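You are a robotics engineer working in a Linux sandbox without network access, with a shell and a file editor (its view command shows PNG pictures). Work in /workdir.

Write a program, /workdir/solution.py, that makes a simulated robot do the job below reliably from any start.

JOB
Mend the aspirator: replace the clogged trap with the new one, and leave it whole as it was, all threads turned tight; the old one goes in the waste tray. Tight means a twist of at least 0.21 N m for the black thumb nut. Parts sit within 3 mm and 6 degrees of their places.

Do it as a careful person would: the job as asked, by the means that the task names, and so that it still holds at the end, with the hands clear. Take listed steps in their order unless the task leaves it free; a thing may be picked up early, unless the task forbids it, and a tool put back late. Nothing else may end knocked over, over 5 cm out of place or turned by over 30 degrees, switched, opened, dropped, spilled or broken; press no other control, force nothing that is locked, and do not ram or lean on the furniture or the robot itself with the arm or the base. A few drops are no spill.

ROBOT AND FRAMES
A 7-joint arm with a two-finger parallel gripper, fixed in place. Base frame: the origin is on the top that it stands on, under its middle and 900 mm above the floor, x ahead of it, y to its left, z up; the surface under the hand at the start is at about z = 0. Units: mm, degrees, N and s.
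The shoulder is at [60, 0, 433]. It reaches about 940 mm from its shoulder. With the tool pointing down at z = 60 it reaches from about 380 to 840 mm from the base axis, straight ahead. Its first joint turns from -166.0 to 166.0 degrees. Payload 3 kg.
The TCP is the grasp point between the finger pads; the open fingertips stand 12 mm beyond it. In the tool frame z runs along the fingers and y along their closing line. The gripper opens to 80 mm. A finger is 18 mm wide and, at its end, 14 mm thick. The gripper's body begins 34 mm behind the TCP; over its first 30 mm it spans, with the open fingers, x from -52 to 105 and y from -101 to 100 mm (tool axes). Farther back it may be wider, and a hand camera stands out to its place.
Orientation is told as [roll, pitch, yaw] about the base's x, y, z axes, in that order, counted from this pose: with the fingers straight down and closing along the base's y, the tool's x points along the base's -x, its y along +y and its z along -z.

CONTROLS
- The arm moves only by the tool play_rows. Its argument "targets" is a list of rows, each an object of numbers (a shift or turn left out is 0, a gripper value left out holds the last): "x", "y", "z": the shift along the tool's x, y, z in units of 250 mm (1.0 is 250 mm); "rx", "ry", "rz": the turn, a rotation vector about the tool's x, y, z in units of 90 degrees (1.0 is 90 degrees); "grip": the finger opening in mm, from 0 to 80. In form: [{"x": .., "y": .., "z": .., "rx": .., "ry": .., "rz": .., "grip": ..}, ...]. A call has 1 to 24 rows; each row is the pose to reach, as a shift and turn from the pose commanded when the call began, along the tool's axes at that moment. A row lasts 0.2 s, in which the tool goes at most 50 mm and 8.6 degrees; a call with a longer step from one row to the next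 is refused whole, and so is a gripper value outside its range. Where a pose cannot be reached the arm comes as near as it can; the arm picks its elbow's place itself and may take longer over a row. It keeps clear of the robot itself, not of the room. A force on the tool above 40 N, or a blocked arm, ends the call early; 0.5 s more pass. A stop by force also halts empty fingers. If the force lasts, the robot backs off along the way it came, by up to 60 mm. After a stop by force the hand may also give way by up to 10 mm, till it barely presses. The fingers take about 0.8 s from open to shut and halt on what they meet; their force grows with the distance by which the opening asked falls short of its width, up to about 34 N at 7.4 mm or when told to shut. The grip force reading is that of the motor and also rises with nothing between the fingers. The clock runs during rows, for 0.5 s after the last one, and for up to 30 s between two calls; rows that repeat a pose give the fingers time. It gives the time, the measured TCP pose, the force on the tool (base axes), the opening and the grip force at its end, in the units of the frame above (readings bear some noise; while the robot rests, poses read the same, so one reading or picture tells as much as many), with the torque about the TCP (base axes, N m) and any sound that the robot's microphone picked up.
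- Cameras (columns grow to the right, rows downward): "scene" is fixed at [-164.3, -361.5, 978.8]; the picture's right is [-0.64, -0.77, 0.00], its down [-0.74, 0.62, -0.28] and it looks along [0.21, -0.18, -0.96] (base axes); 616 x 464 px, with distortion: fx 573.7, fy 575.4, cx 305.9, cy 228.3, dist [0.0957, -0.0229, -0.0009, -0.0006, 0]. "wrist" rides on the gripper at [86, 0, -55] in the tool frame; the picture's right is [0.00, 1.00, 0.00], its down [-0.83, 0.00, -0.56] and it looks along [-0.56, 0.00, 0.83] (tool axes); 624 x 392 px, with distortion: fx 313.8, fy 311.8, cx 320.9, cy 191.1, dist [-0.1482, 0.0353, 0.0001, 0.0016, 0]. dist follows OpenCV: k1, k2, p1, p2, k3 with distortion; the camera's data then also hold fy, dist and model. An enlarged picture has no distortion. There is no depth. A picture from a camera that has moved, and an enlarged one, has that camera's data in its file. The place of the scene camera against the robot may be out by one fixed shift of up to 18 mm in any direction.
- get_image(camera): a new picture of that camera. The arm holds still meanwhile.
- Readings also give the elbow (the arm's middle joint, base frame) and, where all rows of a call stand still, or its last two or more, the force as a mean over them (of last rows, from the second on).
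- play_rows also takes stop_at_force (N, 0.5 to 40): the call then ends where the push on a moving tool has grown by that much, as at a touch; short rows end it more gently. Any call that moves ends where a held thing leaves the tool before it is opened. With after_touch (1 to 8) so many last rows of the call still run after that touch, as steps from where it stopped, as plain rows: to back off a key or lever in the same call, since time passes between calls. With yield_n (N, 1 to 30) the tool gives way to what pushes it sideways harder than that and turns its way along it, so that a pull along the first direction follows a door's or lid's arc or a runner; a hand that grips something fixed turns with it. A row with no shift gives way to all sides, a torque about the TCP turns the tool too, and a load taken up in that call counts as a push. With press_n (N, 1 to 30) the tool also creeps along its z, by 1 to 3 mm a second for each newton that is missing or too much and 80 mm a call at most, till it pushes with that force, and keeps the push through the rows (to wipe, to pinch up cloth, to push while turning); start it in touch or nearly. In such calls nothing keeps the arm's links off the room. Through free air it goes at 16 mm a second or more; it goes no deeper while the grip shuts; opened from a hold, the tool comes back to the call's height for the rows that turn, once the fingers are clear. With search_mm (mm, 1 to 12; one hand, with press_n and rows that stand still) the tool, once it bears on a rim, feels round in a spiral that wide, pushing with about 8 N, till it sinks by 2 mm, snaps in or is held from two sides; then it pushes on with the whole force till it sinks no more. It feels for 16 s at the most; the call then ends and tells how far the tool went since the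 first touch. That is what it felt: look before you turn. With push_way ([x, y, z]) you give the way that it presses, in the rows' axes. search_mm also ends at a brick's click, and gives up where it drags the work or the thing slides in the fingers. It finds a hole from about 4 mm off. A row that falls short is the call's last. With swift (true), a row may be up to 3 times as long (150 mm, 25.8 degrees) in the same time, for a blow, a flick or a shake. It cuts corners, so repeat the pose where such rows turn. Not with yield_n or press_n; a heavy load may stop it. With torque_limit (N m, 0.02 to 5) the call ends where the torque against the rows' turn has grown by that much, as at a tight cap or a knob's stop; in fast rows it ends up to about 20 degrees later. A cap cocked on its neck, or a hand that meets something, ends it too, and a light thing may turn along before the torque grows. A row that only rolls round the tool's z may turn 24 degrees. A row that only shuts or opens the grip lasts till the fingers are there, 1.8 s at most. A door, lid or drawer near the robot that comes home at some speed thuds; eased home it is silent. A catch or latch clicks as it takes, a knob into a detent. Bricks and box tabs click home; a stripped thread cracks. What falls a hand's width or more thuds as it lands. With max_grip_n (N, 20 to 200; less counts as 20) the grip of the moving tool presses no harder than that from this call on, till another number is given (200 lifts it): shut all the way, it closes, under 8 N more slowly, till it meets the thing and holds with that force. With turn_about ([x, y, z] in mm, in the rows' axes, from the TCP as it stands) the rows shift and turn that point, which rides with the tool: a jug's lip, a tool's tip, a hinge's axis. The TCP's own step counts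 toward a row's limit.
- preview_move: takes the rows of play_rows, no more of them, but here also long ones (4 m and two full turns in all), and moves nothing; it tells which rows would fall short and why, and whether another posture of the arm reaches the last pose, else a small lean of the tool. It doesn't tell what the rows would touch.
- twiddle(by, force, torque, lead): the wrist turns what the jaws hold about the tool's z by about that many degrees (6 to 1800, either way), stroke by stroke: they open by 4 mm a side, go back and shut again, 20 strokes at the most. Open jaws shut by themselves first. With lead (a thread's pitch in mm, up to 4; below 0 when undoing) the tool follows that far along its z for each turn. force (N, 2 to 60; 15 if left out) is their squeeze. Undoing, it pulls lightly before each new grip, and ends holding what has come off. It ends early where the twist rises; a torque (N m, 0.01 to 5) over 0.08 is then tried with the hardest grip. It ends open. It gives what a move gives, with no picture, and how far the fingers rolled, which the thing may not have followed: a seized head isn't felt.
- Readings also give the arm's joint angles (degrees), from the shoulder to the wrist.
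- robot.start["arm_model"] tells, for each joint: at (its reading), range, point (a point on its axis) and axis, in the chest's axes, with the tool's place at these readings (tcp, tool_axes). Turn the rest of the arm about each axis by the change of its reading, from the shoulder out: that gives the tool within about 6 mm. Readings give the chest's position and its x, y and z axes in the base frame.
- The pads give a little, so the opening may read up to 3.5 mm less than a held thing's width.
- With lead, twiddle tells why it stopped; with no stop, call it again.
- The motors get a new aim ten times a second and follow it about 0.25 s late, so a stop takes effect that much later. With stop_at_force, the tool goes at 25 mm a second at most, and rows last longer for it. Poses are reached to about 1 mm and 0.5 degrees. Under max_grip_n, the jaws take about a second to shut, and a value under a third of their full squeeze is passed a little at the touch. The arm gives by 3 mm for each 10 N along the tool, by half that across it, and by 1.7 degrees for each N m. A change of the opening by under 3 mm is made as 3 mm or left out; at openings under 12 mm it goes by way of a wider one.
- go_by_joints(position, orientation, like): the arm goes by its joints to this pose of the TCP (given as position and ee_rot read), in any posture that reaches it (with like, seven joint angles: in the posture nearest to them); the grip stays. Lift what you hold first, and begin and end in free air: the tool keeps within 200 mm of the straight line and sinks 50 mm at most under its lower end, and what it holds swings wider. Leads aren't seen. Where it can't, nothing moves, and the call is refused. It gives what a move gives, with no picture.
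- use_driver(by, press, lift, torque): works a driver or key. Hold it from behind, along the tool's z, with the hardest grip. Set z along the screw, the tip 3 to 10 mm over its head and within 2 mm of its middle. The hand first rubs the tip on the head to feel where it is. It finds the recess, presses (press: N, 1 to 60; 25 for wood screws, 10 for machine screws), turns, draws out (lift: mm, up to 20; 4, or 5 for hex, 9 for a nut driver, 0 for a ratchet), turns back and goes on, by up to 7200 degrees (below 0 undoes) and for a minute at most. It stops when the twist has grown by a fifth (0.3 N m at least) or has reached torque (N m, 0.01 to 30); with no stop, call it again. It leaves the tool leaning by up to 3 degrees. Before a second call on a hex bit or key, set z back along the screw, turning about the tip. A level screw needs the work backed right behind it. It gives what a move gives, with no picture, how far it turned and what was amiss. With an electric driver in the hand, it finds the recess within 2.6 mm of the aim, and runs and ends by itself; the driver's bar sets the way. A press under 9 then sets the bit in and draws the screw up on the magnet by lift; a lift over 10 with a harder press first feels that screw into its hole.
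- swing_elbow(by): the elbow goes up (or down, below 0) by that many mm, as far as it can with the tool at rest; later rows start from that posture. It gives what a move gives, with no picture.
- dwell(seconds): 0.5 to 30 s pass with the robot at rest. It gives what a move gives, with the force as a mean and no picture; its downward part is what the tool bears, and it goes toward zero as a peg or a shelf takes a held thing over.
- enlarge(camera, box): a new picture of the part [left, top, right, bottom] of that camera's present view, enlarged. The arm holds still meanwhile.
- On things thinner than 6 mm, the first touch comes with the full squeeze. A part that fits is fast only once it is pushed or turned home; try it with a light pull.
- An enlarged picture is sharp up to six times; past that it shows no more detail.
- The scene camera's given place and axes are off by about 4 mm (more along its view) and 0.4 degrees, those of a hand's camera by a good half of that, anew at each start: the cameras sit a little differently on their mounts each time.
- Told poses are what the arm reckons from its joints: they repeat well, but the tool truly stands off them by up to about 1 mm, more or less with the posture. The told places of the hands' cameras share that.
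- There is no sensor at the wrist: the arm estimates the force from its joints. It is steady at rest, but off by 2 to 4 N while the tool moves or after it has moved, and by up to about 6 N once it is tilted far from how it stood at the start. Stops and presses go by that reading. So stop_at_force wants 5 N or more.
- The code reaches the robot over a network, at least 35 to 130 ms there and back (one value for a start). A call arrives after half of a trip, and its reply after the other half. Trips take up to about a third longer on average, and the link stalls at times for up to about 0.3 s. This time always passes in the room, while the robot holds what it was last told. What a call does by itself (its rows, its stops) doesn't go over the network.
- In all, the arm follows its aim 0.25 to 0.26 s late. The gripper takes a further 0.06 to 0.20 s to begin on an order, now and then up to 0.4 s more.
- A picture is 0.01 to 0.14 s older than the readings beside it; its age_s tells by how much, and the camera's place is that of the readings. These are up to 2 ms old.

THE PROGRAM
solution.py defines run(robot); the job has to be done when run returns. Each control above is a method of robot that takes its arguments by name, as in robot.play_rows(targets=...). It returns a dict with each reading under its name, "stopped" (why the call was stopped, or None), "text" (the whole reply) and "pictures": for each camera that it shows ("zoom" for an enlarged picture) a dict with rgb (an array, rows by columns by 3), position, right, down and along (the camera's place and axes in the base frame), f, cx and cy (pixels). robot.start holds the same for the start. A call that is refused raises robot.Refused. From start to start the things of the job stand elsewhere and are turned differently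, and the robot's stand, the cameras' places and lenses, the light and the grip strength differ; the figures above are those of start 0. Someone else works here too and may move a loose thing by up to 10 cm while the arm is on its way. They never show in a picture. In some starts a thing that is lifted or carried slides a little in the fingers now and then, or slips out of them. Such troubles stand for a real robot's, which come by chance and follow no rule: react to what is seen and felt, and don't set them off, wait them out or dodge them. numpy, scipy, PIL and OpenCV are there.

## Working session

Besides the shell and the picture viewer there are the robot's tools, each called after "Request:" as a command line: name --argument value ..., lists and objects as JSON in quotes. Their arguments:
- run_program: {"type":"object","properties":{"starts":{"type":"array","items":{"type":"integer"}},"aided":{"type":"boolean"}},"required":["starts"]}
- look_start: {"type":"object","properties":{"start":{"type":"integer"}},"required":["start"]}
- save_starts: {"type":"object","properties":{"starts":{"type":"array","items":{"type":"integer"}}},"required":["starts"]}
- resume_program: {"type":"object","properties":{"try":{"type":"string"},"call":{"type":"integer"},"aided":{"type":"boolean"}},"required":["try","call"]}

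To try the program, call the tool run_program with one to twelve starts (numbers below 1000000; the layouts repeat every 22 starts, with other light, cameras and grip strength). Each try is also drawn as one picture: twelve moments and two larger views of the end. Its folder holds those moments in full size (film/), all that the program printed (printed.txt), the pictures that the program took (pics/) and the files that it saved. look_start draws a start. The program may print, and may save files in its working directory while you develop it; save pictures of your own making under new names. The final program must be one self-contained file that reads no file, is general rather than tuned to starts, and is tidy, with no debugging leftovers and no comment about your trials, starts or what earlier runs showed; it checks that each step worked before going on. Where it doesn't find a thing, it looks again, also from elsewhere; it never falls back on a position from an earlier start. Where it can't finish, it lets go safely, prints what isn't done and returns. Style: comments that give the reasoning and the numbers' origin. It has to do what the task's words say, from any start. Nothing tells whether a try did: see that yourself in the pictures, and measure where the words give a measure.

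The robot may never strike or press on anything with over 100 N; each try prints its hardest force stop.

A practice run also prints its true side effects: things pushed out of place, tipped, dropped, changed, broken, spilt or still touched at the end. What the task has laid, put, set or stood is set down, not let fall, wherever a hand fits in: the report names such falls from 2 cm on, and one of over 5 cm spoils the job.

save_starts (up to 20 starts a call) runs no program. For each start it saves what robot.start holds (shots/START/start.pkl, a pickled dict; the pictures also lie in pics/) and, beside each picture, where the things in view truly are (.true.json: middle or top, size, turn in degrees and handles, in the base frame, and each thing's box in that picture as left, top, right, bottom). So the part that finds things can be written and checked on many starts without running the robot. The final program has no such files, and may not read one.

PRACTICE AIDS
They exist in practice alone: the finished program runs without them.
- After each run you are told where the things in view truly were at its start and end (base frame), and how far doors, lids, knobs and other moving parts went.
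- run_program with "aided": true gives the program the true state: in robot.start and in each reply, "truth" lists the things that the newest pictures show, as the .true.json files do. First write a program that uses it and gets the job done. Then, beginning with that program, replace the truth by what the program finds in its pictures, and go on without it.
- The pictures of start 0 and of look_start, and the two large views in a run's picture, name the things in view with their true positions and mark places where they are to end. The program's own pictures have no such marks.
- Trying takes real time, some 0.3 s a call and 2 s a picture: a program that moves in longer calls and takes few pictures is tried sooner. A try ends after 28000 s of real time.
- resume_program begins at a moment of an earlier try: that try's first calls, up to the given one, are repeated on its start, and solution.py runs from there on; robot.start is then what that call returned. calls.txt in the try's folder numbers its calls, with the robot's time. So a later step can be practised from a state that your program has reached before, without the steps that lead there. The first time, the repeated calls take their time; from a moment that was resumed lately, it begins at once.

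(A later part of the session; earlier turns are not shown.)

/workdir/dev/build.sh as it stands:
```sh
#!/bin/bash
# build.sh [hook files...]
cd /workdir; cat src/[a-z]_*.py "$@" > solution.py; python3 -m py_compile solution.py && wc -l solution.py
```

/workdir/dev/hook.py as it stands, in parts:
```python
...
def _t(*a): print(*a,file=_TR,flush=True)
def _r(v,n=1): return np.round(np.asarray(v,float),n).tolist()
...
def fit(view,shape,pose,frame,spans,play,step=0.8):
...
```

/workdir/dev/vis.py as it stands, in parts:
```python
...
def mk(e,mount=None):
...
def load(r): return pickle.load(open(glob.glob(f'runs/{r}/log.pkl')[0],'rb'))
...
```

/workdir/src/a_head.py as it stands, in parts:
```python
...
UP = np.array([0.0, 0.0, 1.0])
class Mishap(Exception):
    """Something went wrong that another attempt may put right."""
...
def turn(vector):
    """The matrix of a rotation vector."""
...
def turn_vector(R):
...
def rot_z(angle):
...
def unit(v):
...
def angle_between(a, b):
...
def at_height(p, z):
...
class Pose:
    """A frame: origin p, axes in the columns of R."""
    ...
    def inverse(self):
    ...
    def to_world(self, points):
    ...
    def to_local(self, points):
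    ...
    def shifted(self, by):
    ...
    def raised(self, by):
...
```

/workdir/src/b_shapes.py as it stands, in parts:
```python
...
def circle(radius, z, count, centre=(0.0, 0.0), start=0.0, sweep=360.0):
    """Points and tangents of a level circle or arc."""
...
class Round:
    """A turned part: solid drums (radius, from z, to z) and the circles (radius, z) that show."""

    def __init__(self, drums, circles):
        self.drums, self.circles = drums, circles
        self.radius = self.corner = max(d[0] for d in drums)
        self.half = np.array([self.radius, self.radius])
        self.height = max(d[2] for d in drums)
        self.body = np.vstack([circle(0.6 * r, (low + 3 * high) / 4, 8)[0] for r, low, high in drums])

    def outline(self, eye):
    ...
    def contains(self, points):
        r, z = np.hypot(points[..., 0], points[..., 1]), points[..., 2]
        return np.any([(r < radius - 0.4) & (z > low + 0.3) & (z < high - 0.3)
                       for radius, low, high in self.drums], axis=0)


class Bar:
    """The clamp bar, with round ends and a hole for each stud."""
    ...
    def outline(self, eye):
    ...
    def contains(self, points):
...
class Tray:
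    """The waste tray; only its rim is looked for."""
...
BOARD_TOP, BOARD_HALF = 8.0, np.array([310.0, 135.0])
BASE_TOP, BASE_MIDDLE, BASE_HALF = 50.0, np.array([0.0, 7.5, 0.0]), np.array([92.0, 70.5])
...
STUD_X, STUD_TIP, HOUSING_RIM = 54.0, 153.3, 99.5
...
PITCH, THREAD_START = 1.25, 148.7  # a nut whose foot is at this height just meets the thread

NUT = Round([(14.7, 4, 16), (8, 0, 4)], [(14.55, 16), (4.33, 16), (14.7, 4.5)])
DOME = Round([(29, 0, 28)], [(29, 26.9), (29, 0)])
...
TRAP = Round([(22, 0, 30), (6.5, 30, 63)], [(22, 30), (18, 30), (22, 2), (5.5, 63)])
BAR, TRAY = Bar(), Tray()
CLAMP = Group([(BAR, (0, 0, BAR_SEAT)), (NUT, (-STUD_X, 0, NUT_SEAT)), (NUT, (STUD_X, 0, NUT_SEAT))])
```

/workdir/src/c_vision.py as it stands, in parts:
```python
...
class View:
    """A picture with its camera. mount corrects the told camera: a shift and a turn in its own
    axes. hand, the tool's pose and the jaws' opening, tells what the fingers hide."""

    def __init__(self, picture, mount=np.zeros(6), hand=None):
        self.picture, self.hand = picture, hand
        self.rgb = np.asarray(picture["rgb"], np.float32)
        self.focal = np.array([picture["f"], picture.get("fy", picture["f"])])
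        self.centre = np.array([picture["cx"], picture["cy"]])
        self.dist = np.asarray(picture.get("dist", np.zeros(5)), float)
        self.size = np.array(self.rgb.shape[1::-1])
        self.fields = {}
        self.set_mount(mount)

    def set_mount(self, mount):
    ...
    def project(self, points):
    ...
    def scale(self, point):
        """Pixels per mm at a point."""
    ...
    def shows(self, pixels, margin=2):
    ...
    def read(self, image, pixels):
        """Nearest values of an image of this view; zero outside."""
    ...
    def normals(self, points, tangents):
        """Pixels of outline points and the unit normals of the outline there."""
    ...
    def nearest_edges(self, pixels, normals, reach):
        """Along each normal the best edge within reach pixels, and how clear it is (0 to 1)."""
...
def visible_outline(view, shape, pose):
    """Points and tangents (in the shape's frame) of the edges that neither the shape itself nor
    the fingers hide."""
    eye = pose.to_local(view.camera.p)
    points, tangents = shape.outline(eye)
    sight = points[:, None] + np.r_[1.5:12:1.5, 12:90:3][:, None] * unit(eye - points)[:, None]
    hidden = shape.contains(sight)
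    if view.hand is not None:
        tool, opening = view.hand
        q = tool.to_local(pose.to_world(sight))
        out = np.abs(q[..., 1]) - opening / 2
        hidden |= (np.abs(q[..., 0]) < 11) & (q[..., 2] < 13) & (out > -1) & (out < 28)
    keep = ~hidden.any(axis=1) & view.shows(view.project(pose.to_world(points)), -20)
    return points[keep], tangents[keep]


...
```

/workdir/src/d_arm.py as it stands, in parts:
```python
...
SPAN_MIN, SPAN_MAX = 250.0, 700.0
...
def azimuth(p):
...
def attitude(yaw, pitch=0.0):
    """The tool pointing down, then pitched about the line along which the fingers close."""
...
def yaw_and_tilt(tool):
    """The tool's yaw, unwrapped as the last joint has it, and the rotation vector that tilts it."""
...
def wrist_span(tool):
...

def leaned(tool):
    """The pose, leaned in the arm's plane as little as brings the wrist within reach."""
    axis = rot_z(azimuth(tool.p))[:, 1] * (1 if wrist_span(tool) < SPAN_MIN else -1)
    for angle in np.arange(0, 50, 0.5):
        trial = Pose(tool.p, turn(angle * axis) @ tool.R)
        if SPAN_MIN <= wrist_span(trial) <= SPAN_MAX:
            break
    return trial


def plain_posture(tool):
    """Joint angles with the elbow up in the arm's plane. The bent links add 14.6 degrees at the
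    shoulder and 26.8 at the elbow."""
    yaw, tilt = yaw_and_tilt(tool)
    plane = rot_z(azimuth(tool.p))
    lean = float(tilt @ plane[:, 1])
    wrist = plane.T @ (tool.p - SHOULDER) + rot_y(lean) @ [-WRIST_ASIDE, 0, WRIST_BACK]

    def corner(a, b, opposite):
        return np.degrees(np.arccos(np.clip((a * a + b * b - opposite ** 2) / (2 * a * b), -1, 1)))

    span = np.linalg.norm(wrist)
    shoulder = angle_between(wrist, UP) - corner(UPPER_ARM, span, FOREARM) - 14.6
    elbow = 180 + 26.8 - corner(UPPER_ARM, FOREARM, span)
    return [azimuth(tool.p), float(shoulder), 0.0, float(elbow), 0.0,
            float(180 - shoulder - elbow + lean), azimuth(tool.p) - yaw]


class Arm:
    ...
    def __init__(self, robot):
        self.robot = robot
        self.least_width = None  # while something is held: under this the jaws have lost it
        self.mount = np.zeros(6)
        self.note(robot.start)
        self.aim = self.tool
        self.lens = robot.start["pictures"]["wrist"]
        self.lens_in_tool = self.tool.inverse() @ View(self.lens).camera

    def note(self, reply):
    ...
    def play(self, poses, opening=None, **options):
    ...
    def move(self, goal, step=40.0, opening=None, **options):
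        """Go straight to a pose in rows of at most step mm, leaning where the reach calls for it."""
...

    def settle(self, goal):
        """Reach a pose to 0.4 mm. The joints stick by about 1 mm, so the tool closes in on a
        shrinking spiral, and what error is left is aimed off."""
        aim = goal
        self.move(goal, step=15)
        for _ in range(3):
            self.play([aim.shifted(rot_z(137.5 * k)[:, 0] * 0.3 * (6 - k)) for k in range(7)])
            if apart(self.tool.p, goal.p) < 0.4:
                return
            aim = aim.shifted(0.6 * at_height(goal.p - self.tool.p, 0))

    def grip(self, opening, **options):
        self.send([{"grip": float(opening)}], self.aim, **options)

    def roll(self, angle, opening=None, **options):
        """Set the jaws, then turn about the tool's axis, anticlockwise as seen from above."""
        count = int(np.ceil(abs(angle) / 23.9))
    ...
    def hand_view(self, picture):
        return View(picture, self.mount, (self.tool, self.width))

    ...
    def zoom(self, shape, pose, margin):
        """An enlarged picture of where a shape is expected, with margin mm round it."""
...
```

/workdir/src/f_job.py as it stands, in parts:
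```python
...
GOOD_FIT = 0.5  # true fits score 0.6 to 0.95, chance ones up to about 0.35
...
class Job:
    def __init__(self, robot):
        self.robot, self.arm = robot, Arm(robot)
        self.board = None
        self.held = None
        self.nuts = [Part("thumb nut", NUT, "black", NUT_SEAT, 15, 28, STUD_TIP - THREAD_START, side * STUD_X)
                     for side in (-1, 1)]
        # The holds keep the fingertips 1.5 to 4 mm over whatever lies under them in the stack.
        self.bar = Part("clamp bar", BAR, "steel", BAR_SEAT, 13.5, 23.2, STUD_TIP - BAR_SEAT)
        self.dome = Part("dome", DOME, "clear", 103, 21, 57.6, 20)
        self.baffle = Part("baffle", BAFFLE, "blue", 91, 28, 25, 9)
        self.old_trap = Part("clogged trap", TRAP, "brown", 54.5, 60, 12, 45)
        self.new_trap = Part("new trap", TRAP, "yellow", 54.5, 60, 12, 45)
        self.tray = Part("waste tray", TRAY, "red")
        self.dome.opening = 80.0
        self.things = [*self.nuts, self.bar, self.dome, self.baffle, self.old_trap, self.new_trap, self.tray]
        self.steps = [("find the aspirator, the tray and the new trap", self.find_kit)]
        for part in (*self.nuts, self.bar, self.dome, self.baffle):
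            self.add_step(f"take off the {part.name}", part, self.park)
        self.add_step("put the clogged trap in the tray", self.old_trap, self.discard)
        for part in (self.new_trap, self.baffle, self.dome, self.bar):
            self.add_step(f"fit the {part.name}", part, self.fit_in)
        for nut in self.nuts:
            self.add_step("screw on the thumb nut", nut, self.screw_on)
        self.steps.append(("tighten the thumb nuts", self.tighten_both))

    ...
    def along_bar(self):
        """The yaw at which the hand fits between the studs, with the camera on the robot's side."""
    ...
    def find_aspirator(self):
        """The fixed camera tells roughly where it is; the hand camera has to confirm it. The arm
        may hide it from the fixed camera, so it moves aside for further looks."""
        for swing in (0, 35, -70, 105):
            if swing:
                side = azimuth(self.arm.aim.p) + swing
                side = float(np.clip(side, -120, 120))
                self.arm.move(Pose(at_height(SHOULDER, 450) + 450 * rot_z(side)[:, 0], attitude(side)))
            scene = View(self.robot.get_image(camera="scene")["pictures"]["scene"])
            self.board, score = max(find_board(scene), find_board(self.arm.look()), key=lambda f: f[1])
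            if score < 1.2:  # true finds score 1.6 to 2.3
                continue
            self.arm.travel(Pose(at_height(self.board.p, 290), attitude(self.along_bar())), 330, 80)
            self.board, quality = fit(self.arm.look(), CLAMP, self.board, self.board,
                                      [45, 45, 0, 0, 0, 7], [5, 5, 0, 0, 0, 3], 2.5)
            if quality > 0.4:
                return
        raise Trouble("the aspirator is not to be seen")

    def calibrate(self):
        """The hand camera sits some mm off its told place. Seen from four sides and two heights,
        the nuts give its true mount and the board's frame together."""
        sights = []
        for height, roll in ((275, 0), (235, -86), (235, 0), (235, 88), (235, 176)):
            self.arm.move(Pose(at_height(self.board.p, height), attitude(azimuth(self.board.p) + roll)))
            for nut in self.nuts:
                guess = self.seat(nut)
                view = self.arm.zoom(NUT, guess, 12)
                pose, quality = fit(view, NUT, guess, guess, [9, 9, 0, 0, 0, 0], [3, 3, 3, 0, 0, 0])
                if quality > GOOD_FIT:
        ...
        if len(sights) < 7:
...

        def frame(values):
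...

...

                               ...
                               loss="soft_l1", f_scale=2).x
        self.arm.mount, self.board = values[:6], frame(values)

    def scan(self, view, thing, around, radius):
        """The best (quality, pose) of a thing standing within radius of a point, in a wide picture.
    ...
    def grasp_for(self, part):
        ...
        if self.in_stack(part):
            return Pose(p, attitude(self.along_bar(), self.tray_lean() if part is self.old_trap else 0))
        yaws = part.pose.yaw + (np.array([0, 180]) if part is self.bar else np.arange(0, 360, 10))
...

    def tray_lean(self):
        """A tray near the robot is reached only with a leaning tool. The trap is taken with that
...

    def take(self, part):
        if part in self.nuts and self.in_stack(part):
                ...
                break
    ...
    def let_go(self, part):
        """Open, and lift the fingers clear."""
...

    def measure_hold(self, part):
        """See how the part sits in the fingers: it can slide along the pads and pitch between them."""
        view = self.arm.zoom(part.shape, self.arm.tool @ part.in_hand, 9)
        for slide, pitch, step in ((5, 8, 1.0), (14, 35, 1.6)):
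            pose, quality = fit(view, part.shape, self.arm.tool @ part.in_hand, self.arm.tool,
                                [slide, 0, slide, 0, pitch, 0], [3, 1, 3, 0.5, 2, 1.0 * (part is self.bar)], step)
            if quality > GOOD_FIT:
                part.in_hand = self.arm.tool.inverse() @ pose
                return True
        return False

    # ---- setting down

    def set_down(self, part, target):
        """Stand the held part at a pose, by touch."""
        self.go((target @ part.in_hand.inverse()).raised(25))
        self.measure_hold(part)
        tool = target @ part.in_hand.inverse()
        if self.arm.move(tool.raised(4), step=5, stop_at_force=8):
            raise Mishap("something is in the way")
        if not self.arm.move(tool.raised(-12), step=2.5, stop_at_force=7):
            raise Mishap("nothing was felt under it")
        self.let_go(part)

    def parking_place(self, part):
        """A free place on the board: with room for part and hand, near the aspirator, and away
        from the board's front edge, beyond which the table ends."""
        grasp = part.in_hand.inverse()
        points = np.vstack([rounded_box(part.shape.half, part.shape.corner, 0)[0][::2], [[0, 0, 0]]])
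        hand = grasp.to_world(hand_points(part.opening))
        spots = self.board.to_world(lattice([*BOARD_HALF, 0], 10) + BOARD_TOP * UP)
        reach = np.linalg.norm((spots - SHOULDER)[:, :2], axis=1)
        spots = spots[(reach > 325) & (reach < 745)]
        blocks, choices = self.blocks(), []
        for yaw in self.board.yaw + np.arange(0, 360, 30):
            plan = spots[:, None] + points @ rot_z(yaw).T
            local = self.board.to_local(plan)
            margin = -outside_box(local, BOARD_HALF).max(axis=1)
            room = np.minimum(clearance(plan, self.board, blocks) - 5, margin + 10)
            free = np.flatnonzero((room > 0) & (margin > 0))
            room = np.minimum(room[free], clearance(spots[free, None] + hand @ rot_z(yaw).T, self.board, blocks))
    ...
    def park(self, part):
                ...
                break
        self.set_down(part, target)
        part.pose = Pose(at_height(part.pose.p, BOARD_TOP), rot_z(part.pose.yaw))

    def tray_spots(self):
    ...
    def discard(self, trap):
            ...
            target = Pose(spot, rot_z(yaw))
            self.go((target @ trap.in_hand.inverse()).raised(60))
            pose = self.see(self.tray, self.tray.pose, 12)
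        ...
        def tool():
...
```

View /workdir/dev/t.png

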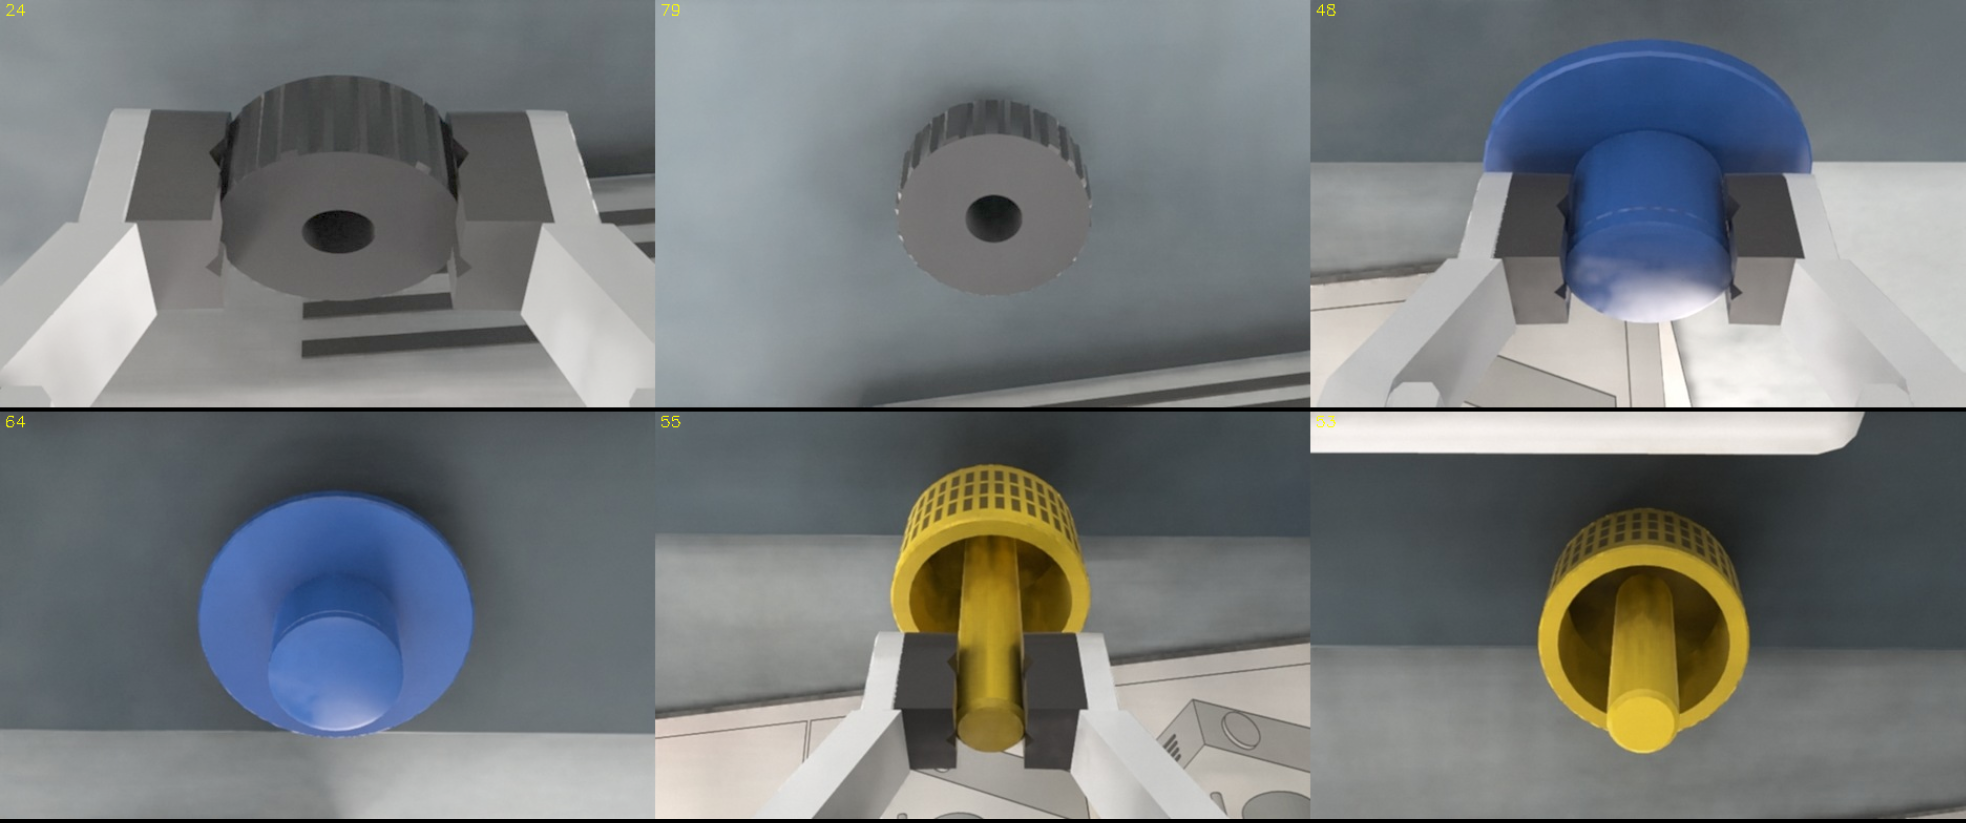

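```bash
cd /workdir && cat > dev/dims.py <<'E'
exec(open('dev/vis.py').read())
RUNS=sys.argv[1:]
def collect(name):
    out=[]
    for r in RUNS:
        prev=''
        for i,e in enumerate(load(r)):
            f=e['fits'][0]; tag=e['tag']
            if f[0]==name and f[3]>0.45:
                B=Pose(*e['board']); loc=B.to_local(f[1])
                if 'measure_hold' in tag and 'measure_hold' not in prev and (name!='NUT' or 'screw_on' in tag) and Pose(f[1],f[2]).tilt<6: out.append((mk(e),Pose(f[4],f[5]),'hand'))
                elif tag=='take/see' and loc[2]<20: out.append((mk(e),Pose(at_height(f[1],8)),'board'))
                elif tag=='take/see' and name!='TRAP': out.append((mk(e),Pose(f[4],f[5]),'stack'))
                elif name=='NUT' and 'unscrew' in tag and 'unscrew' not in prev: out.append((mk(e),Pose(f[4],f[5]),'hand'))
            prev=tag
    return out
def go(name,drums,circles,fixz=()):
    D=collect(name); n=len(circles); x=np.r_[np.ravel(circles).astype(float),np.zeros(3*len(D))]; x0=x.copy()
    for w in (1.2,0.8,0.5,0.4):
        obs=[]
        for j,(v,p,k) in enumerate(D):
            P=p.shifted(x[2*n+3*j:2*n+3*j+3])
            for c in range(n):
                r,z=x[2*c:2*c+2]; sh=Round(drums,[circles[c]]); sh.outline=lambda eye,c=c: circle(*circles[c],60)
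                pts,tg=visible_outline(v,sh,P)
                if len(pts)<3: continue
                u=pts*[1,1,0]/circles[c][0]; px,nn=v.normals(P.to_world(u*r+z*UP),tg@P.R.T); ed,cl=v.nearest_edges(px,nn,max(2,int(w*v.scale(P.p)))); obs.append((j,c,u,ed,nn,cl*v.shows(px)/v.scale(P.p)/0.15))
        def one(x,o):
            j,c,u,ed,nn,cl=o; v,p,_=D[j]
            return cl*((v.project(p.to_world(u*x[2*c]+x[2*c+1]*UP)+x[2*n+3*j:2*n+3*j+3])-ed)*nn).sum(1)
        wz=np.array([[0.3,30 if c in fixz else 0.3] for c in range(n)]).ravel()
        def res(x):
            a=np.concatenate([one(x,o) for o in obs]); a=np.sign(a)*np.sqrt(np.log1p(a*a))
            return np.r_[a,(x-x0)[:2*n]*wz,x[2*n:]*np.tile([2,2,8],len(D))]
        x=least_squares(res,x,max_nfev=8).x
    print(name,len(D),x[:2*n].reshape(-1,2).round(2).tolist(),'med',[round(float(np.median(np.abs(np.concatenate([one(x,o) for o in obs if o[1]==c]+[[0]])))*.15),2) for c in range(n)],'n',[sum(len(o[2]) for o in obs if o[1]==c) for c in range(n)])
    off=x[2*n:].reshape(-1,3)
    for k in ('hand','board','stack'):
        m=[np.array([v.hand[0].R.T@o for (v,p,kk),o in zip(D,off) if kk==k])]
        if len(m[0]): print('   ',k,len(m[0]),m[0].mean(0),m[0].std(0))
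go('NUT',[(14.7,4,16),(11.5,0,4)],[(14.4,16),(4.3,16),(14.8,4.5),(11.5,0)],(0,1,3))
go('BAFFLE',[(23,0,8.5),(29,8.5,11.5),(13,11.5,31)],[(28.6,11.5),(29,8.5),(13,30.2),(12.5,11.5)],(0,))
go('TRAP',[(22,0,30),(6.5,30,63)],[(21.5,30),(18,30),(22,2),(5.5,63)],(3,))
go('DOME',[(29,0,28)],[(29,26.9),(29,0)])
E
time python3 dev/dims.py 011_start0 011_start4 011_start13 011_start16
```

```text
NUT 23 [[14.53, 16.0], [4.31, 16.01], [14.81, 5.24], [11.08, 0.01]] med [0.03, 0.01, 0.07, 0.05] n [1300, 1380, 677, 351]
    hand 13 [ 0.03  0.03 -0.04] [0.3  0.32 0.19]
    board 10 [ 0.21 -0.    0.04] [0.11 0.02 0.08]
BAFFLE 21 [[28.95, 11.54], [28.96, 8.6], [13.01, 30.13], [13.02, 12.68]] med [0.05, 0.05, 0.05, 0.03] n [848, 591, 1078, 536]
    hand 11 [ 0.25 -0.   -0.16] [0.34 0.24 0.23]
    board 6 [ 0.58 -0.02  0.13] [0.26 0.04 0.14]
    stack 4 [-0.14 -0.02  0.11] [0.03 0.2  0.06]
TRAP 19 [[21.68, 30.25], [17.89, 29.89], [22.19, 4.32], [5.48, 62.96]] med [0.09, 0.03, 0.09, 0.07] n [828, 835, 545, 955]
    hand 12 [ 0.23 -0.11  0.04] [0.47 0.15 0.44]
    board 7 [0.03 0.03 0.01] [0.06 0.02 0.15]
DOME 21 [[28.89, 27.15], [28.98, 0.73]] med [0.06, 0.04] n [880, 559]
    hand 11 [ 0.19 -0.01 -0.  ] [0.42 0.18 0.16]
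    board 6 [0.31 0.   0.  ] [0.02 0.01 0.15]
    stack 4 [-0.07  0.05  0.01] [0.11 0.08 0.07]
real	0m19.684s
user	0m28.370s
sys	0m0.307s
```

```bash
cd /workdir && python3 - <<'E'
s=open('src/b_shapes.py').read()
a=s.index('NUT = Round'); b=s.index('BAR, TRAY =')
s=s[:a]+'''NUT = Round([(14.8, 5.2, 16), (11.1, 0, 5.2)], [(14.53, 16), (4.31, 16), (14.8, 5.2), (11.1, 0)])
DOME = Round([(29, 0, 28)], [(28.9, 27.1), (29, 0.7)])
BAFFLE = Round([(23, 0, 8.6), (29, 8.6, 11.5), (13, 11.5, 31)],
               [(28.95, 11.5), (28.95, 8.6), (13, 30.1), (13, 12.7)])
TRAP = Round([(22, 4, 30), (6.5, 0, 63)], [(21.7, 30.2), (17.9, 30), (22.1, 4.3), (5.5, 63)])
'''+s[b:]
open('src/b_shapes.py','w').write(s)
E
cat > dev/h4.py <<'E'
exec(open('dev/vis.py').read())
res={}
for r in sys.argv[1:]:
    prev=''; G=None
    for i,e in enumerate(load(r)):
        f=e['fits'][0]; tag=e['tag']; tool=Pose(*e['tool'])
        if 'measure_hold' in tag:
            if 'measure_hold' not in prev and 'glance' not in prev and 'discard/see' not in prev: G=tool.inverse()@Pose(f[4],f[5])
            if f[0]=='NUT' and 'park' in tag: prev=tag; continue
            v=mk(e); sh=globals()[f[0]]; g=tool@G
            p,q=fit(v,sh,g,tool,[3,0,3,0,0,0],[3,1,3,.5,2,1.*(sh is BAR)],1.0); h=tool.inverse()@p
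            p2,q2=fit(v,sh,g,tool,[0,0,3,0,0,0],[0,1,3,0,2*(sh is BAR),1.*(sh is BAR)],0.5); h2=tool.inverse()@p2
            res.setdefault(f[0],[]).append([*(h.p-G.p),turn_vector(h.R@G.R.T)[1],q,*(h2.p-G.p)[1:],q2])
        prev=tag
for k,v in res.items():
    v=np.array(v); print(k,len(v),'med',np.median(v,0),'mad',1.5*np.median(np.abs(v-np.median(v,0)),0),'max',np.abs(v).max(0))
E
python3 dev/h4.py 011_start0 011_start4 011_start13 011_start16
```

```text
BAR 23 med [-0.48  0.03  0.79 -0.42  0.74  0.04  0.44  0.74] mad [0.63 0.36 0.89 0.72 0.11 0.29 0.72 0.09] max [2.03 0.57 5.63 3.78 0.87 0.51 4.55 0.86]
DOME 14 med [ 0.17 -0.04 -0.4  -0.36  0.88  0.   -0.03  0.85] mad [0.28 0.2  0.33 0.18 0.08 0.16 0.49 0.11] max [0.61 0.47 1.09 0.52 0.95 0.37 0.82 0.94]
BAFFLE 14 med [ 0.13 -0.04 -0.41 -0.32  0.75 -0.04 -0.12  0.72] mad [0.15 0.33 0.68 0.26 0.13 0.34 0.51 0.15] max [0.64 1.27 1.21 0.8  0.89 1.29 1.37 0.89]
TRAP 20 med [ 0.19 -0.01  0.12  0.25  0.86 -0.11  0.21  0.84] mad [0.32 0.13 0.6  0.27 0.05 0.22 0.64 0.05] max [2.22 0.82 1.52 2.3  0.92 0.6  1.76 0.9 ]
NUT 22 med [-0.44  0.09 -0.42 -0.46  0.75  0.09 -0.58  0.71] mad [0.83 0.24 0.42 0.87 0.04 0.22 0.77 0.03] max [1.21 0.72 1.02 2.09 0.82 0.94 1.36 0.8 ]
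```

```bash
cd /workdir && python3 - <<'E'
def sub(f,*pairs):
    s=open(f).read()
    for a,b in zip(pairs[::2],pairs[1::2]):
        assert s.count(a)==1,(f,a,s.count(a))
        s=s.replace(a,b)
    open(f,'w').write(s)
open('dev/ed.py','w').write('''def sub(f,*pairs):
    s=open(f).read()
    for a,b in zip(pairs[::2],pairs[1::2]):
        assert s.count(a)==1,(f,a,s.count(a))
        s=s.replace(a,b)
    open(f,'w').write(s)
def cut(f,a,b,new):
    s=open(f).read(); assert s.count(a)==1,(a,s.count(a)); i=s.index(a); j=s.index(b,i+1) if b else len(s)
    open(f,'w').write(s[:i]+new+s[j:])
''')
exec(open('dev/ed.py').read())
sub('src/b_shapes.py','''    def __init__(self, drums, circles):
        self.drums, self.circles = drums, circles
''','''    def __init__(self, drums, circles, bore=0.0):
        self.drums, self.circles, self.bore = drums, circles, bore
''','''(z < high - 0.3)
                       for radius, low, high in self.drums], axis=0)''','''(z < high - 0.3)
                       for radius, low, high in self.drums], axis=0) & (r >= self.bore)''',
'BAR, TRAY = Bar(), Tray()','HOUSING = Round([(28.5, BASE_TOP, HOUSING_RIM)], [], bore=23.9)\nBAR, TRAY = Bar(), Tray()')
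sub('src/c_vision.py','''axes. hand, the tool's pose and the jaws' opening, tells what the fingers hide."""

    def __init__(self, picture, mount=np.zeros(6), hand=None):
        self.picture, self.hand = picture, hand
''','''axes. The fingers (hand: the tool's pose and the opening) and screens (shapes with their poses)
    hide what is behind them."""

    def __init__(self, picture, mount=np.zeros(6), hand=None, screens=()):
        self.picture, self.hand, self.screens = picture, hand, screens
''','''the edges that neither the shape itself nor
    the fingers hide."""''','''the edges that nothing hides."""''',
'''    if view.hand is not None:
''','''    for screen, place in view.screens:
        hidden |= screen.contains(place.to_local(pose.to_world(sight)))
    if view.hand is not None:
''')
f='src/d_arm.py'
cut(f,'def leaned(tool):','def plain_posture','''def swung(pose, vector, about):
    """The pose turned by a rotation vector about a point."""
    return Pose(about + turn(vector) @ (pose.p - about), turn(vector) @ pose.R)


def leaned(tool, about=None):
    """The pose, leaned in the arm's plane as little as brings the wrist within reach."""
    axis = rot_z(azimuth(tool.p))[:, 1] * (1 if wrist_span(tool) < SPAN_MIN else -1)
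    for angle in np.arange(0, 50, 0.5):
        trial = swung(tool, angle * axis, tool.p if about is None else about)
        if SPAN_MIN <= wrist_span(trial) <= SPAN_MAX:
            break
    return trial


''')
cut(f,'    def settle(self','    def grip(','''    def settle(self, goal):
        """Reach a pose to 0.4 mm. The joints stick by about 1 mm, so the tool closes in on a
        shrinking spiral. What error is then left is one in the aim as reckoned here."""
        self.move(goal, step=15)
        for _ in range(3):
            self.play([goal.shifted(rot_z(137.5 * k)[:, 0] * 0.3 * (6 - k)) for k in range(7)])
            error, twist = self.tool.p - goal.p, turn_vector(self.tool.R @ goal.R.T)
            if np.linalg.norm(error * [1, 1, 0.5]) < 0.4 and np.linalg.norm(twist) < 0.5:
                return
            if np.linalg.norm(error) > 8 or np.linalg.norm(twist) > 5:
                self.aim = self.tool
                raise Mishap("the arm did not get there")
            self.aim = Pose(goal.p + 0.6 * error, turn(0.6 * twist) @ goal.R)
        self.move(goal)

''')
sub(f,"        self.mount = np.zeros(6)\n","        self.mount, self.screens = np.zeros(6), []\n","View(picture, self.mount, (self.tool, self.width))","View(picture, self.mount, (self.tool, self.width), self.screens)")
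f='src/f_job.py'
sub(f,"        self.arm.mount, self.board = values[:6], frame(values)\n","        self.arm.mount, self.board = values[:6], frame(values)\n        self.arm.screens = [(HOUSING, self.board)]\n",
"attitude(self.along_bar(), self.tray_lean() if part is self.old_trap else 0))","attitude(self.along_bar()))",
'"brown", 54.5, 60,','"brown", 54.5, 61.5,','"yellow", 54.5, 60,','"yellow", 54.5, 61.5,')
cut(f,'    def tray_lean','    def take(','')
cut(f,'    def measure_hold','    def parking_place','''    def measure_hold(self, part):
        """See how the part sits in the fingers. One picture tells its distance, and so its place
        across the fingers, only to about 0.7 mm, which the grasp itself tells better. So it is
        taken to have slid along the fingers at most, unless the picture clearly shows more."""
        tool, expected, long = self.arm.tool, self.arm.tool @ part.in_hand, part is self.bar
        view = self.arm.zoom(part.shape, expected, 9)
        pose, quality = fit(view, part.shape, expected, tool, [0, 0, 6, 0, 0, 0], [0, 1, 3, 0, 2 * long, long], 0.6)
        for slide, pitch, step in ((6, 8, 1.0), (14, 45, 1.6)):
            free, better = fit(view, part.shape, expected, tool, [slide, 0, slide, 0, pitch, 0],
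                               [3, 1, 3, 0.5, 3, long], step)
            if better > quality + 0.1:
                pose, quality = free, better
            if quality > GOOD_FIT:
                part.in_hand = tool.inverse() @ pose
                return True
        return False

    # ---- setting down

    def standing(self, part, target):
        """The tool's pose at which the held part just touches down on a target. Where the tool
        cannot hold it upright, it comes down on an edge and rocks flat when it is let go."""
        tool = target @ part.in_hand.inverse()
        tilt = yaw_and_tilt(tool)[1]
        excess = max(np.linalg.norm(tilt) - 12, 0)  # beyond this the camera would hang too low
        tool = leaned(swung(tool, -unit(tilt + 1e-9) * excess, tool.p), target.p)
        edges = (tool @ part.in_hand).to_world(part.shape.outline(1e3 * UP)[0])
        return tool.raised(target.p[2] - min(edges[:, 2].min(), (tool @ part.in_hand).p[2]))

    def set_down(self, part, target):
        """Stand the held part at a pose, by touch."""
        self.go(self.standing(part, target).raised(28))
        self.measure_hold(part)
        tool = self.standing(part, target)
        if self.arm.move(tool.raised(5), step=5, stop_at_force=8):
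            raise Mishap("something is in the way")
        lowest = min(tool.p[2], target.p[2] + part.hold) - 12
        if not self.arm.move(Pose(at_height(tool.p, lowest), tool.R), step=2.5, stop_at_force=7):
            raise Mishap("nothing was felt under it")
        self.let_go(part)
        part.pose = Pose(at_height(part.pose.p, target.p[2]), rot_z(part.pose.yaw))

''')
sub(f,'''        self.set_down(part, target)
        part.pose = Pose(at_height(part.pose.p, BOARD_TOP), rot_z(part.pose.yaw))
''','''        self.set_down(part, target)
''','''        grasp = part.in_hand.inverse()
        points =''','''        grasp = part.in_hand.inverse()
        if angle_between(-grasp.R[:, 2], UP) > 12:  # so far askew, it is left to rock flat
            grasp = Pose(part.hold * UP, attitude(yaw_and_tilt(grasp)[0]))
        points =''',
'''            tool = target @ part.in_hand.inverse()
            self.go(Pose(at_height''','''            tool = self.standing(part, target)
            self.go(Pose(at_height''',
"self.go((target @ trap.in_hand.inverse()).raised(60))","self.go(self.standing(trap, target).raised(60))",
'''        self.measure_hold(part)
        self.go(tool().raised(part.entry + 14))
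''','''        self.measure_hold(part)
        if angle_between(-part.in_hand.R[:, 2], UP) > 5:  # a leaning hand would hit the studs
            self.park(part)
            self.take(part)
        self.go(tool().raised(part.entry + 14))
''')
E
cat > dev/x1.py <<'E'

def _exp(self,part):
    arm=self.arm
    if part is self.nuts[1] or part is self.old_trap: return
    seat=Pose(at_height(self.seat(part).p,THREAD_START),self.board.R) if part in self.nuts else self.seat(part)
    for dx,dy in ((0,0),(1,0),(0,-1.2),(-2,0),(2,2),(-3.5,0)):
        self.measure_hold(part)
        g=part.in_hand.inverse(); spin=yaw_and_tilt(arm.aim)[0]-yaw_and_tilt(seat@g)[0]
        T=seat@Pose(np.zeros(3),rot_z(180*round(spin/180) if part is self.bar else spin))@g
        U=T.shifted(self.board.R@[dx,dy,0])
        arm.move(U.raised(part.entry+8)); arm.settle(U.raised(part.entry+3))
        arm.move(U.raised(-6),step=2.5,stop_at_force=12); gap=arm.tool.p[2]-T.p[2]; msg=''
        if gap>2:
            t0=arm.reply['time_s']
            arm.note(self.robot.play_rows(targets=[{}]*3,press_n=10,search_mm=6)); _t('TEXT',arm.reply['text'][:900]); arm.aim=arm.tool
            msg='search %.1f %s %.0fs'%(arm.tool.p[2]-T.p[2],_r(self.board.R.T@(arm.tool.p-T.p))[:2],arm.reply['time_s']-t0)
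        arm.move(Pose(at_height(arm.aim.p,T.p[2]+part.entry+12),arm.aim.R),step=5)
        _t('EXP',part.name,dx,dy,'gap %.1f'%gap,msg,'after',_r(arm.tool.p-arm.aim.p))
_park=Job.park
def _p(self,part):
    _exp(self,part); _park(self,part)
Job.park=_p
_i2=Job.__init__
def _i3(self,robot): _i2(self,robot); del self.steps[8:]
Job.__init__=_i3
E
dev/build.sh dev/hook.py dev/x1.py
```

```text
1332 solution.py
```

Request:
run_program --starts '[12,21]'

```text
start 12: the program ran to its end; ended at 714 s after 447 calls; force stops 0; side effects: none; picture: runs/012_start12/film.png
truly, at the start (base frame, mm): new trap middle [716.0, 221.0, 40.0], turned -159.0 degrees; blue baffle middle [447.0, 190.0, 107.0], turned -148.0 degrees; clear dome middle [447.0, 190.0, 117.0], turned -148.0 degrees; clamp bar middle [447.0, 190.0, 136.0], turned -148.0 degrees; black thumb nut middle [493.0, 219.0, 149.0], turned -148.0 degrees; black thumb nut middle [401.0, 162.0, 149.0], turned -148.0 degrees; suction waste top [282.0, 29.0, 12.0], turned -148.0 degrees; aspirator middle [451.0, 184.0, 81.0], turned -148.0 degrees; aspirator board middle [447.0, 190.0, 4.0], turned -148.0 degrees; waste tray middle [282.0, 29.0, 22.0], turned -148.0 degrees; leaflet middle [566.0, -78.0, 133.0], turned -137.0 degrees
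truly, at the end (base frame, mm): new trap middle [447.0, 191.0, 86.0], turned -79.0 degrees; blue baffle middle [602.0, 206.0, 24.0], turned -139.0 degrees; clear dome middle [577.0, 378.0, 22.0], turned -178.0 degrees; clamp bar middle [634.0, 306.0, 13.0], turned -88.0 degrees; black thumb nut middle [557.0, 259.0, 16.0], turned 46.0 degrees; black thumb nut middle [536.0, 329.0, 16.0], turned 52.0 degrees; clogged trap middle [311.0, 8.0, 44.0], turned -174.0 degrees; suction waste top [282.0, 29.0, 12.0], turned -148.0 degrees; aspirator middle [451.0, 184.0, 81.0], turned -148.0 degrees; aspirator board middle [447.0, 190.0, 4.0], turned -148.0 degrees; leaflet middle [566.0, -78.0, 133.0], turned -137.0 degrees; waste tray middle [282.0, 29.0, 22.0], turned -148.0 degrees
sim 714.1 real 1571 cpu 39

start 21: the program ran to its end; ended at 761 s after 463 calls; force stops 0; side effects: none; picture: runs/012_start21/film.png
truly, at the start (base frame, mm): new trap middle [554.0, 215.0, 40.0], turned 129.0 degrees; blue baffle middle [460.0, 296.0, 107.0], turned -139.0 degrees; clear dome middle [460.0, 296.0, 117.0], turned -139.0 degrees; clamp bar middle [461.0, 296.0, 136.0], turned -139.0 degrees; black thumb nut middle [501.0, 332.0, 149.0], turned -139.0 degrees; black thumb nut middle [420.0, 261.0, 149.0], turned -139.0 degrees; suction waste top [324.0, 111.0, 12.0], turned -139.0 degrees; leaflet middle [654.0, 84.0, 133.0], turned -131.0 degrees; waste tray middle [324.0, 111.0, 22.0], turned -139.0 degrees
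truly, at the end (base frame, mm): new trap middle [461.0, 296.0, 86.0], turned -141.0 degrees; blue baffle middle [424.0, 133.0, 24.0], turned 136.0 degrees; clear dome middle [630.0, 377.0, 22.0], turned -138.0 degrees; clamp bar middle [573.0, 473.0, 13.0], turned -169.0 degrees; black thumb nut middle [559.0, 382.0, 16.0], turned 55.0 degrees; black thumb nut middle [310.0, 271.0, 16.0], turned 62.0 degrees; suction waste top [324.0, 111.0, 12.0], turned -139.0 degrees; aspirator middle [465.0, 291.0, 81.0], turned -138.0 degrees; aspirator board middle [460.0, 296.0, 4.0], turned -139.0 degrees; leaflet middle [654.0, 84.0, 133.0], turned -131.0 degrees; waste tray middle [324.0, 111.0, 22.0], turned -139.0 degrees
sim 761.4 real 1660 cpu 39
```

```bash
cd /workdir && for s in 12 21; do grep EXP runs/012_start$s/trace.txt | sed 's/EXP //; s/, /,/g; s/thumb //; s/clamp //' | paste - -; done; grep -A14 TEXT runs/012_start12/trace.txt | head -8 | cut -c1-420;  grep -h TEXT runs/012_start*/trace.txt | sed 's/[0-9.]\+/N/g' | cut -c1-260 | sort | uniq -c; grep -h "press\|_exp " runs/012_start12/trace.txt | grep -v "^  fit" | grep "_exp \[" | head -3 | cut -c1-250
```

```text
nut 0 0 gap -0.1  after [0.4,-0.0,0.1]	nut 1 0 gap -0.3  after [0.0,-0.1,-0.4]
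nut 0 -1.2 gap 4.9 search -0.2 [-0.3,0.2] 6s after [-0.3,-0.3,0.4]	nut -2 0 gap 4.8 search 0.0 [-0.2,0.1] 6s after [-0.3,-0.1,0.0]
nut 2 2 gap 4.6 search -0.5 [-0.1,0.4] 8s after [-0.2,0.3,-0.4]	nut -3.5 0 gap 5.0 search -0.2 [-0.3,0.4] 9s after [-0.5,-0.2,-0.9]
bar 0 0 gap 6.1 search 2.0 [-0.3,0.3] 8s after [0.3,-0.1,-0.1]	bar 1 0 gap 0.3  after [-0.1,0.0,-0.3]
bar 0 -1.2 gap 10.6 search 0.2 [0.3,0.5] 4s after [-0.2,0.3,-0.5]	bar -2 0 gap 22.1 search 5.4 [-0.4,0.5] 5s after [-0.2,0.2,0.2]
bar 2 2 gap 20.6 search 7.6 [-1.8,-0.5] 5s after [0.3,-0.1,0.6]	bar -3.5 0 gap 20.4 search 7.9 [-1.9,0.0] 5s after [0.0,0.1,0.0]
dome 0 0 gap -0.2  after [-0.1,-0.2,-0.0]	dome 1 0 gap -0.5  after [-0.3,-0.0,-0.0]
dome 0 -1.2 gap 0.1  after [-0.3,0.1,-0.1]	dome -2 0 gap -0.0  after [-0.5,0.2,-0.4]
dome 2 2 gap 4.4 search 0.3 [0.5,-1.9] 9s after [-0.2,0.0,-0.6]	dome -3.5 0 gap 4.3 search 0.0 [0.2,1.6] 9s after [0.2,-0.5,0.0]
baffle 0 0 gap -0.1  after [0.2,0.5,-0.1]	baffle 1 0 gap 0.1  after [0.2,0.4,-0.5]
baffle 0 -1.2 gap -0.2  after [-0.2,0.5,-0.1]	baffle -2 0 gap -0.5  after [-0.1,0.3,-0.4]
baffle 2 2 gap 0.0  after [-0.2,0.0,-0.1]	baffle -3.5 0 gap 2.4 search 0.2 [0.0,1.1] 7s after [0.0,0.0,-0.5]
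nut 0 0 gap -0.7  after [-0.0,0.1,0.1]	nut 1 0 gap -0.4  after [0.3,-0.2,-0.4]
nut 0 -1.2 gap 3.9 search -0.4 [0.0,-0.5] 5s after [0.1,0.0,-0.7]	nut -2 0 gap 4.2 search -0.8 [0.1,-0.9] 7s after [0.2,-0.2,-0.4]
nut 2 2 gap 4.2 search -0.8 [-0.2,-0.7] 7s after [-0.3,0.1,0.2]	nut -3.5 0 gap 4.3 search -0.5 [-0.1,-1.0] 7s after [0.0,0.0,0.3]
bar 0 0 gap 5.3 search -0.9 [-0.8,-0.8] 11s after [0.1,0.7,-0.3]	bar 1 0 gap 14.2 search 4.7 [-0.1,-0.2] 3s after [-0.5,-0.4,-0.4]
bar 0 -1.2 gap 7.1 search -1.4 [-0.4,-1.4] 4s after [-0.4,0.3,0.1]	bar -2 0 gap 20.1 search 5.9 [-0.6,-0.4] 3s after [-0.3,-0.4,0.1]
bar 2 2 gap 19.3 search 7.1 [-0.3,0.0] 7s after [0.3,0.3,0.3]	bar -3.5 0 gap 18.0 search 5.9 [-0.5,-0.8] 6s after [0.3,-0.3,0.3]
dome 0 0 gap -1.3  after [-0.5,0.2,0.4]	dome 1 0 gap -0.9  after [-0.2,-0.3,-0.4]
dome 0 -1.2 gap -0.3  after [-0.7,-0.2,-0.3]	dome -2 0 gap -0.5  after [-0.4,-0.2,0.0]
dome 2 2 gap 3.6 search -0.6 [1.6,-1.6] 9s after [0.2,0.2,-0.5]	dome -3.5 0 gap 4.0 search -0.1 [1.4,0.9] 9s after [-0.2,-0.1,-0.1]
baffle 0 0 gap -0.7  after [0.0,-0.4,-0.1]	baffle 1 0 gap -0.7  after [0.5,-0.0,-0.2]
baffle 0 -1.2 gap -0.9  after [-0.1,-0.0,-0.1]	baffle -2 0 gap -1.0  after [0.6,-0.1,-0.4]
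baffle 2 2 gap -1.0  after [0.4,-0.4,0.2]	baffle -3.5 0 gap -1.3  after [-0.4,-0.4,-0.2]
TEXT time_s: 159.0
position: [493.0, 219.1, 162.7]
ee_rot: [0.1, 0.0, -157.2]
wrist_force: [1.7, 0.4, 1.2]
mean force: [0.9, 0.32, 8.31]
wrist_torque: [0.05, 0.13, 0.02]
width: 27.2
finger_force: 38.5
     24 TEXT time_s: N
159.0 _p/_exp [-54.4, 0.2, 162.7] [0.1, 0.0, -157.2] F [1.7, 0.4, 1.2] T 0.02 w 27.2 q [34, 137] stopped in row 3: it sank and bears again, or is held from two sides; the commanded pose is now the measured o 
176.0 _p/_exp [-54.3, 0.3, 163.0] [-0.1, 0.0, -157.2] F [0.9, -1.0, 1.6] T -0.07 w 27.2 q [34, 137] stopped in row 3: it sank and bears again, or is held from two sides; the commanded pose is now the measured o 
190.2 _p/_exp [-54.2, 0.6, 162.7] [0.0, -0.2, -157.3] F [-0.3, -0.9, 1.1] T -0.13 w 27.2 q [35, 137] stopped in row 3: it sank and bears again, or is held from two sides; the commanded pose is now the measured o 
```

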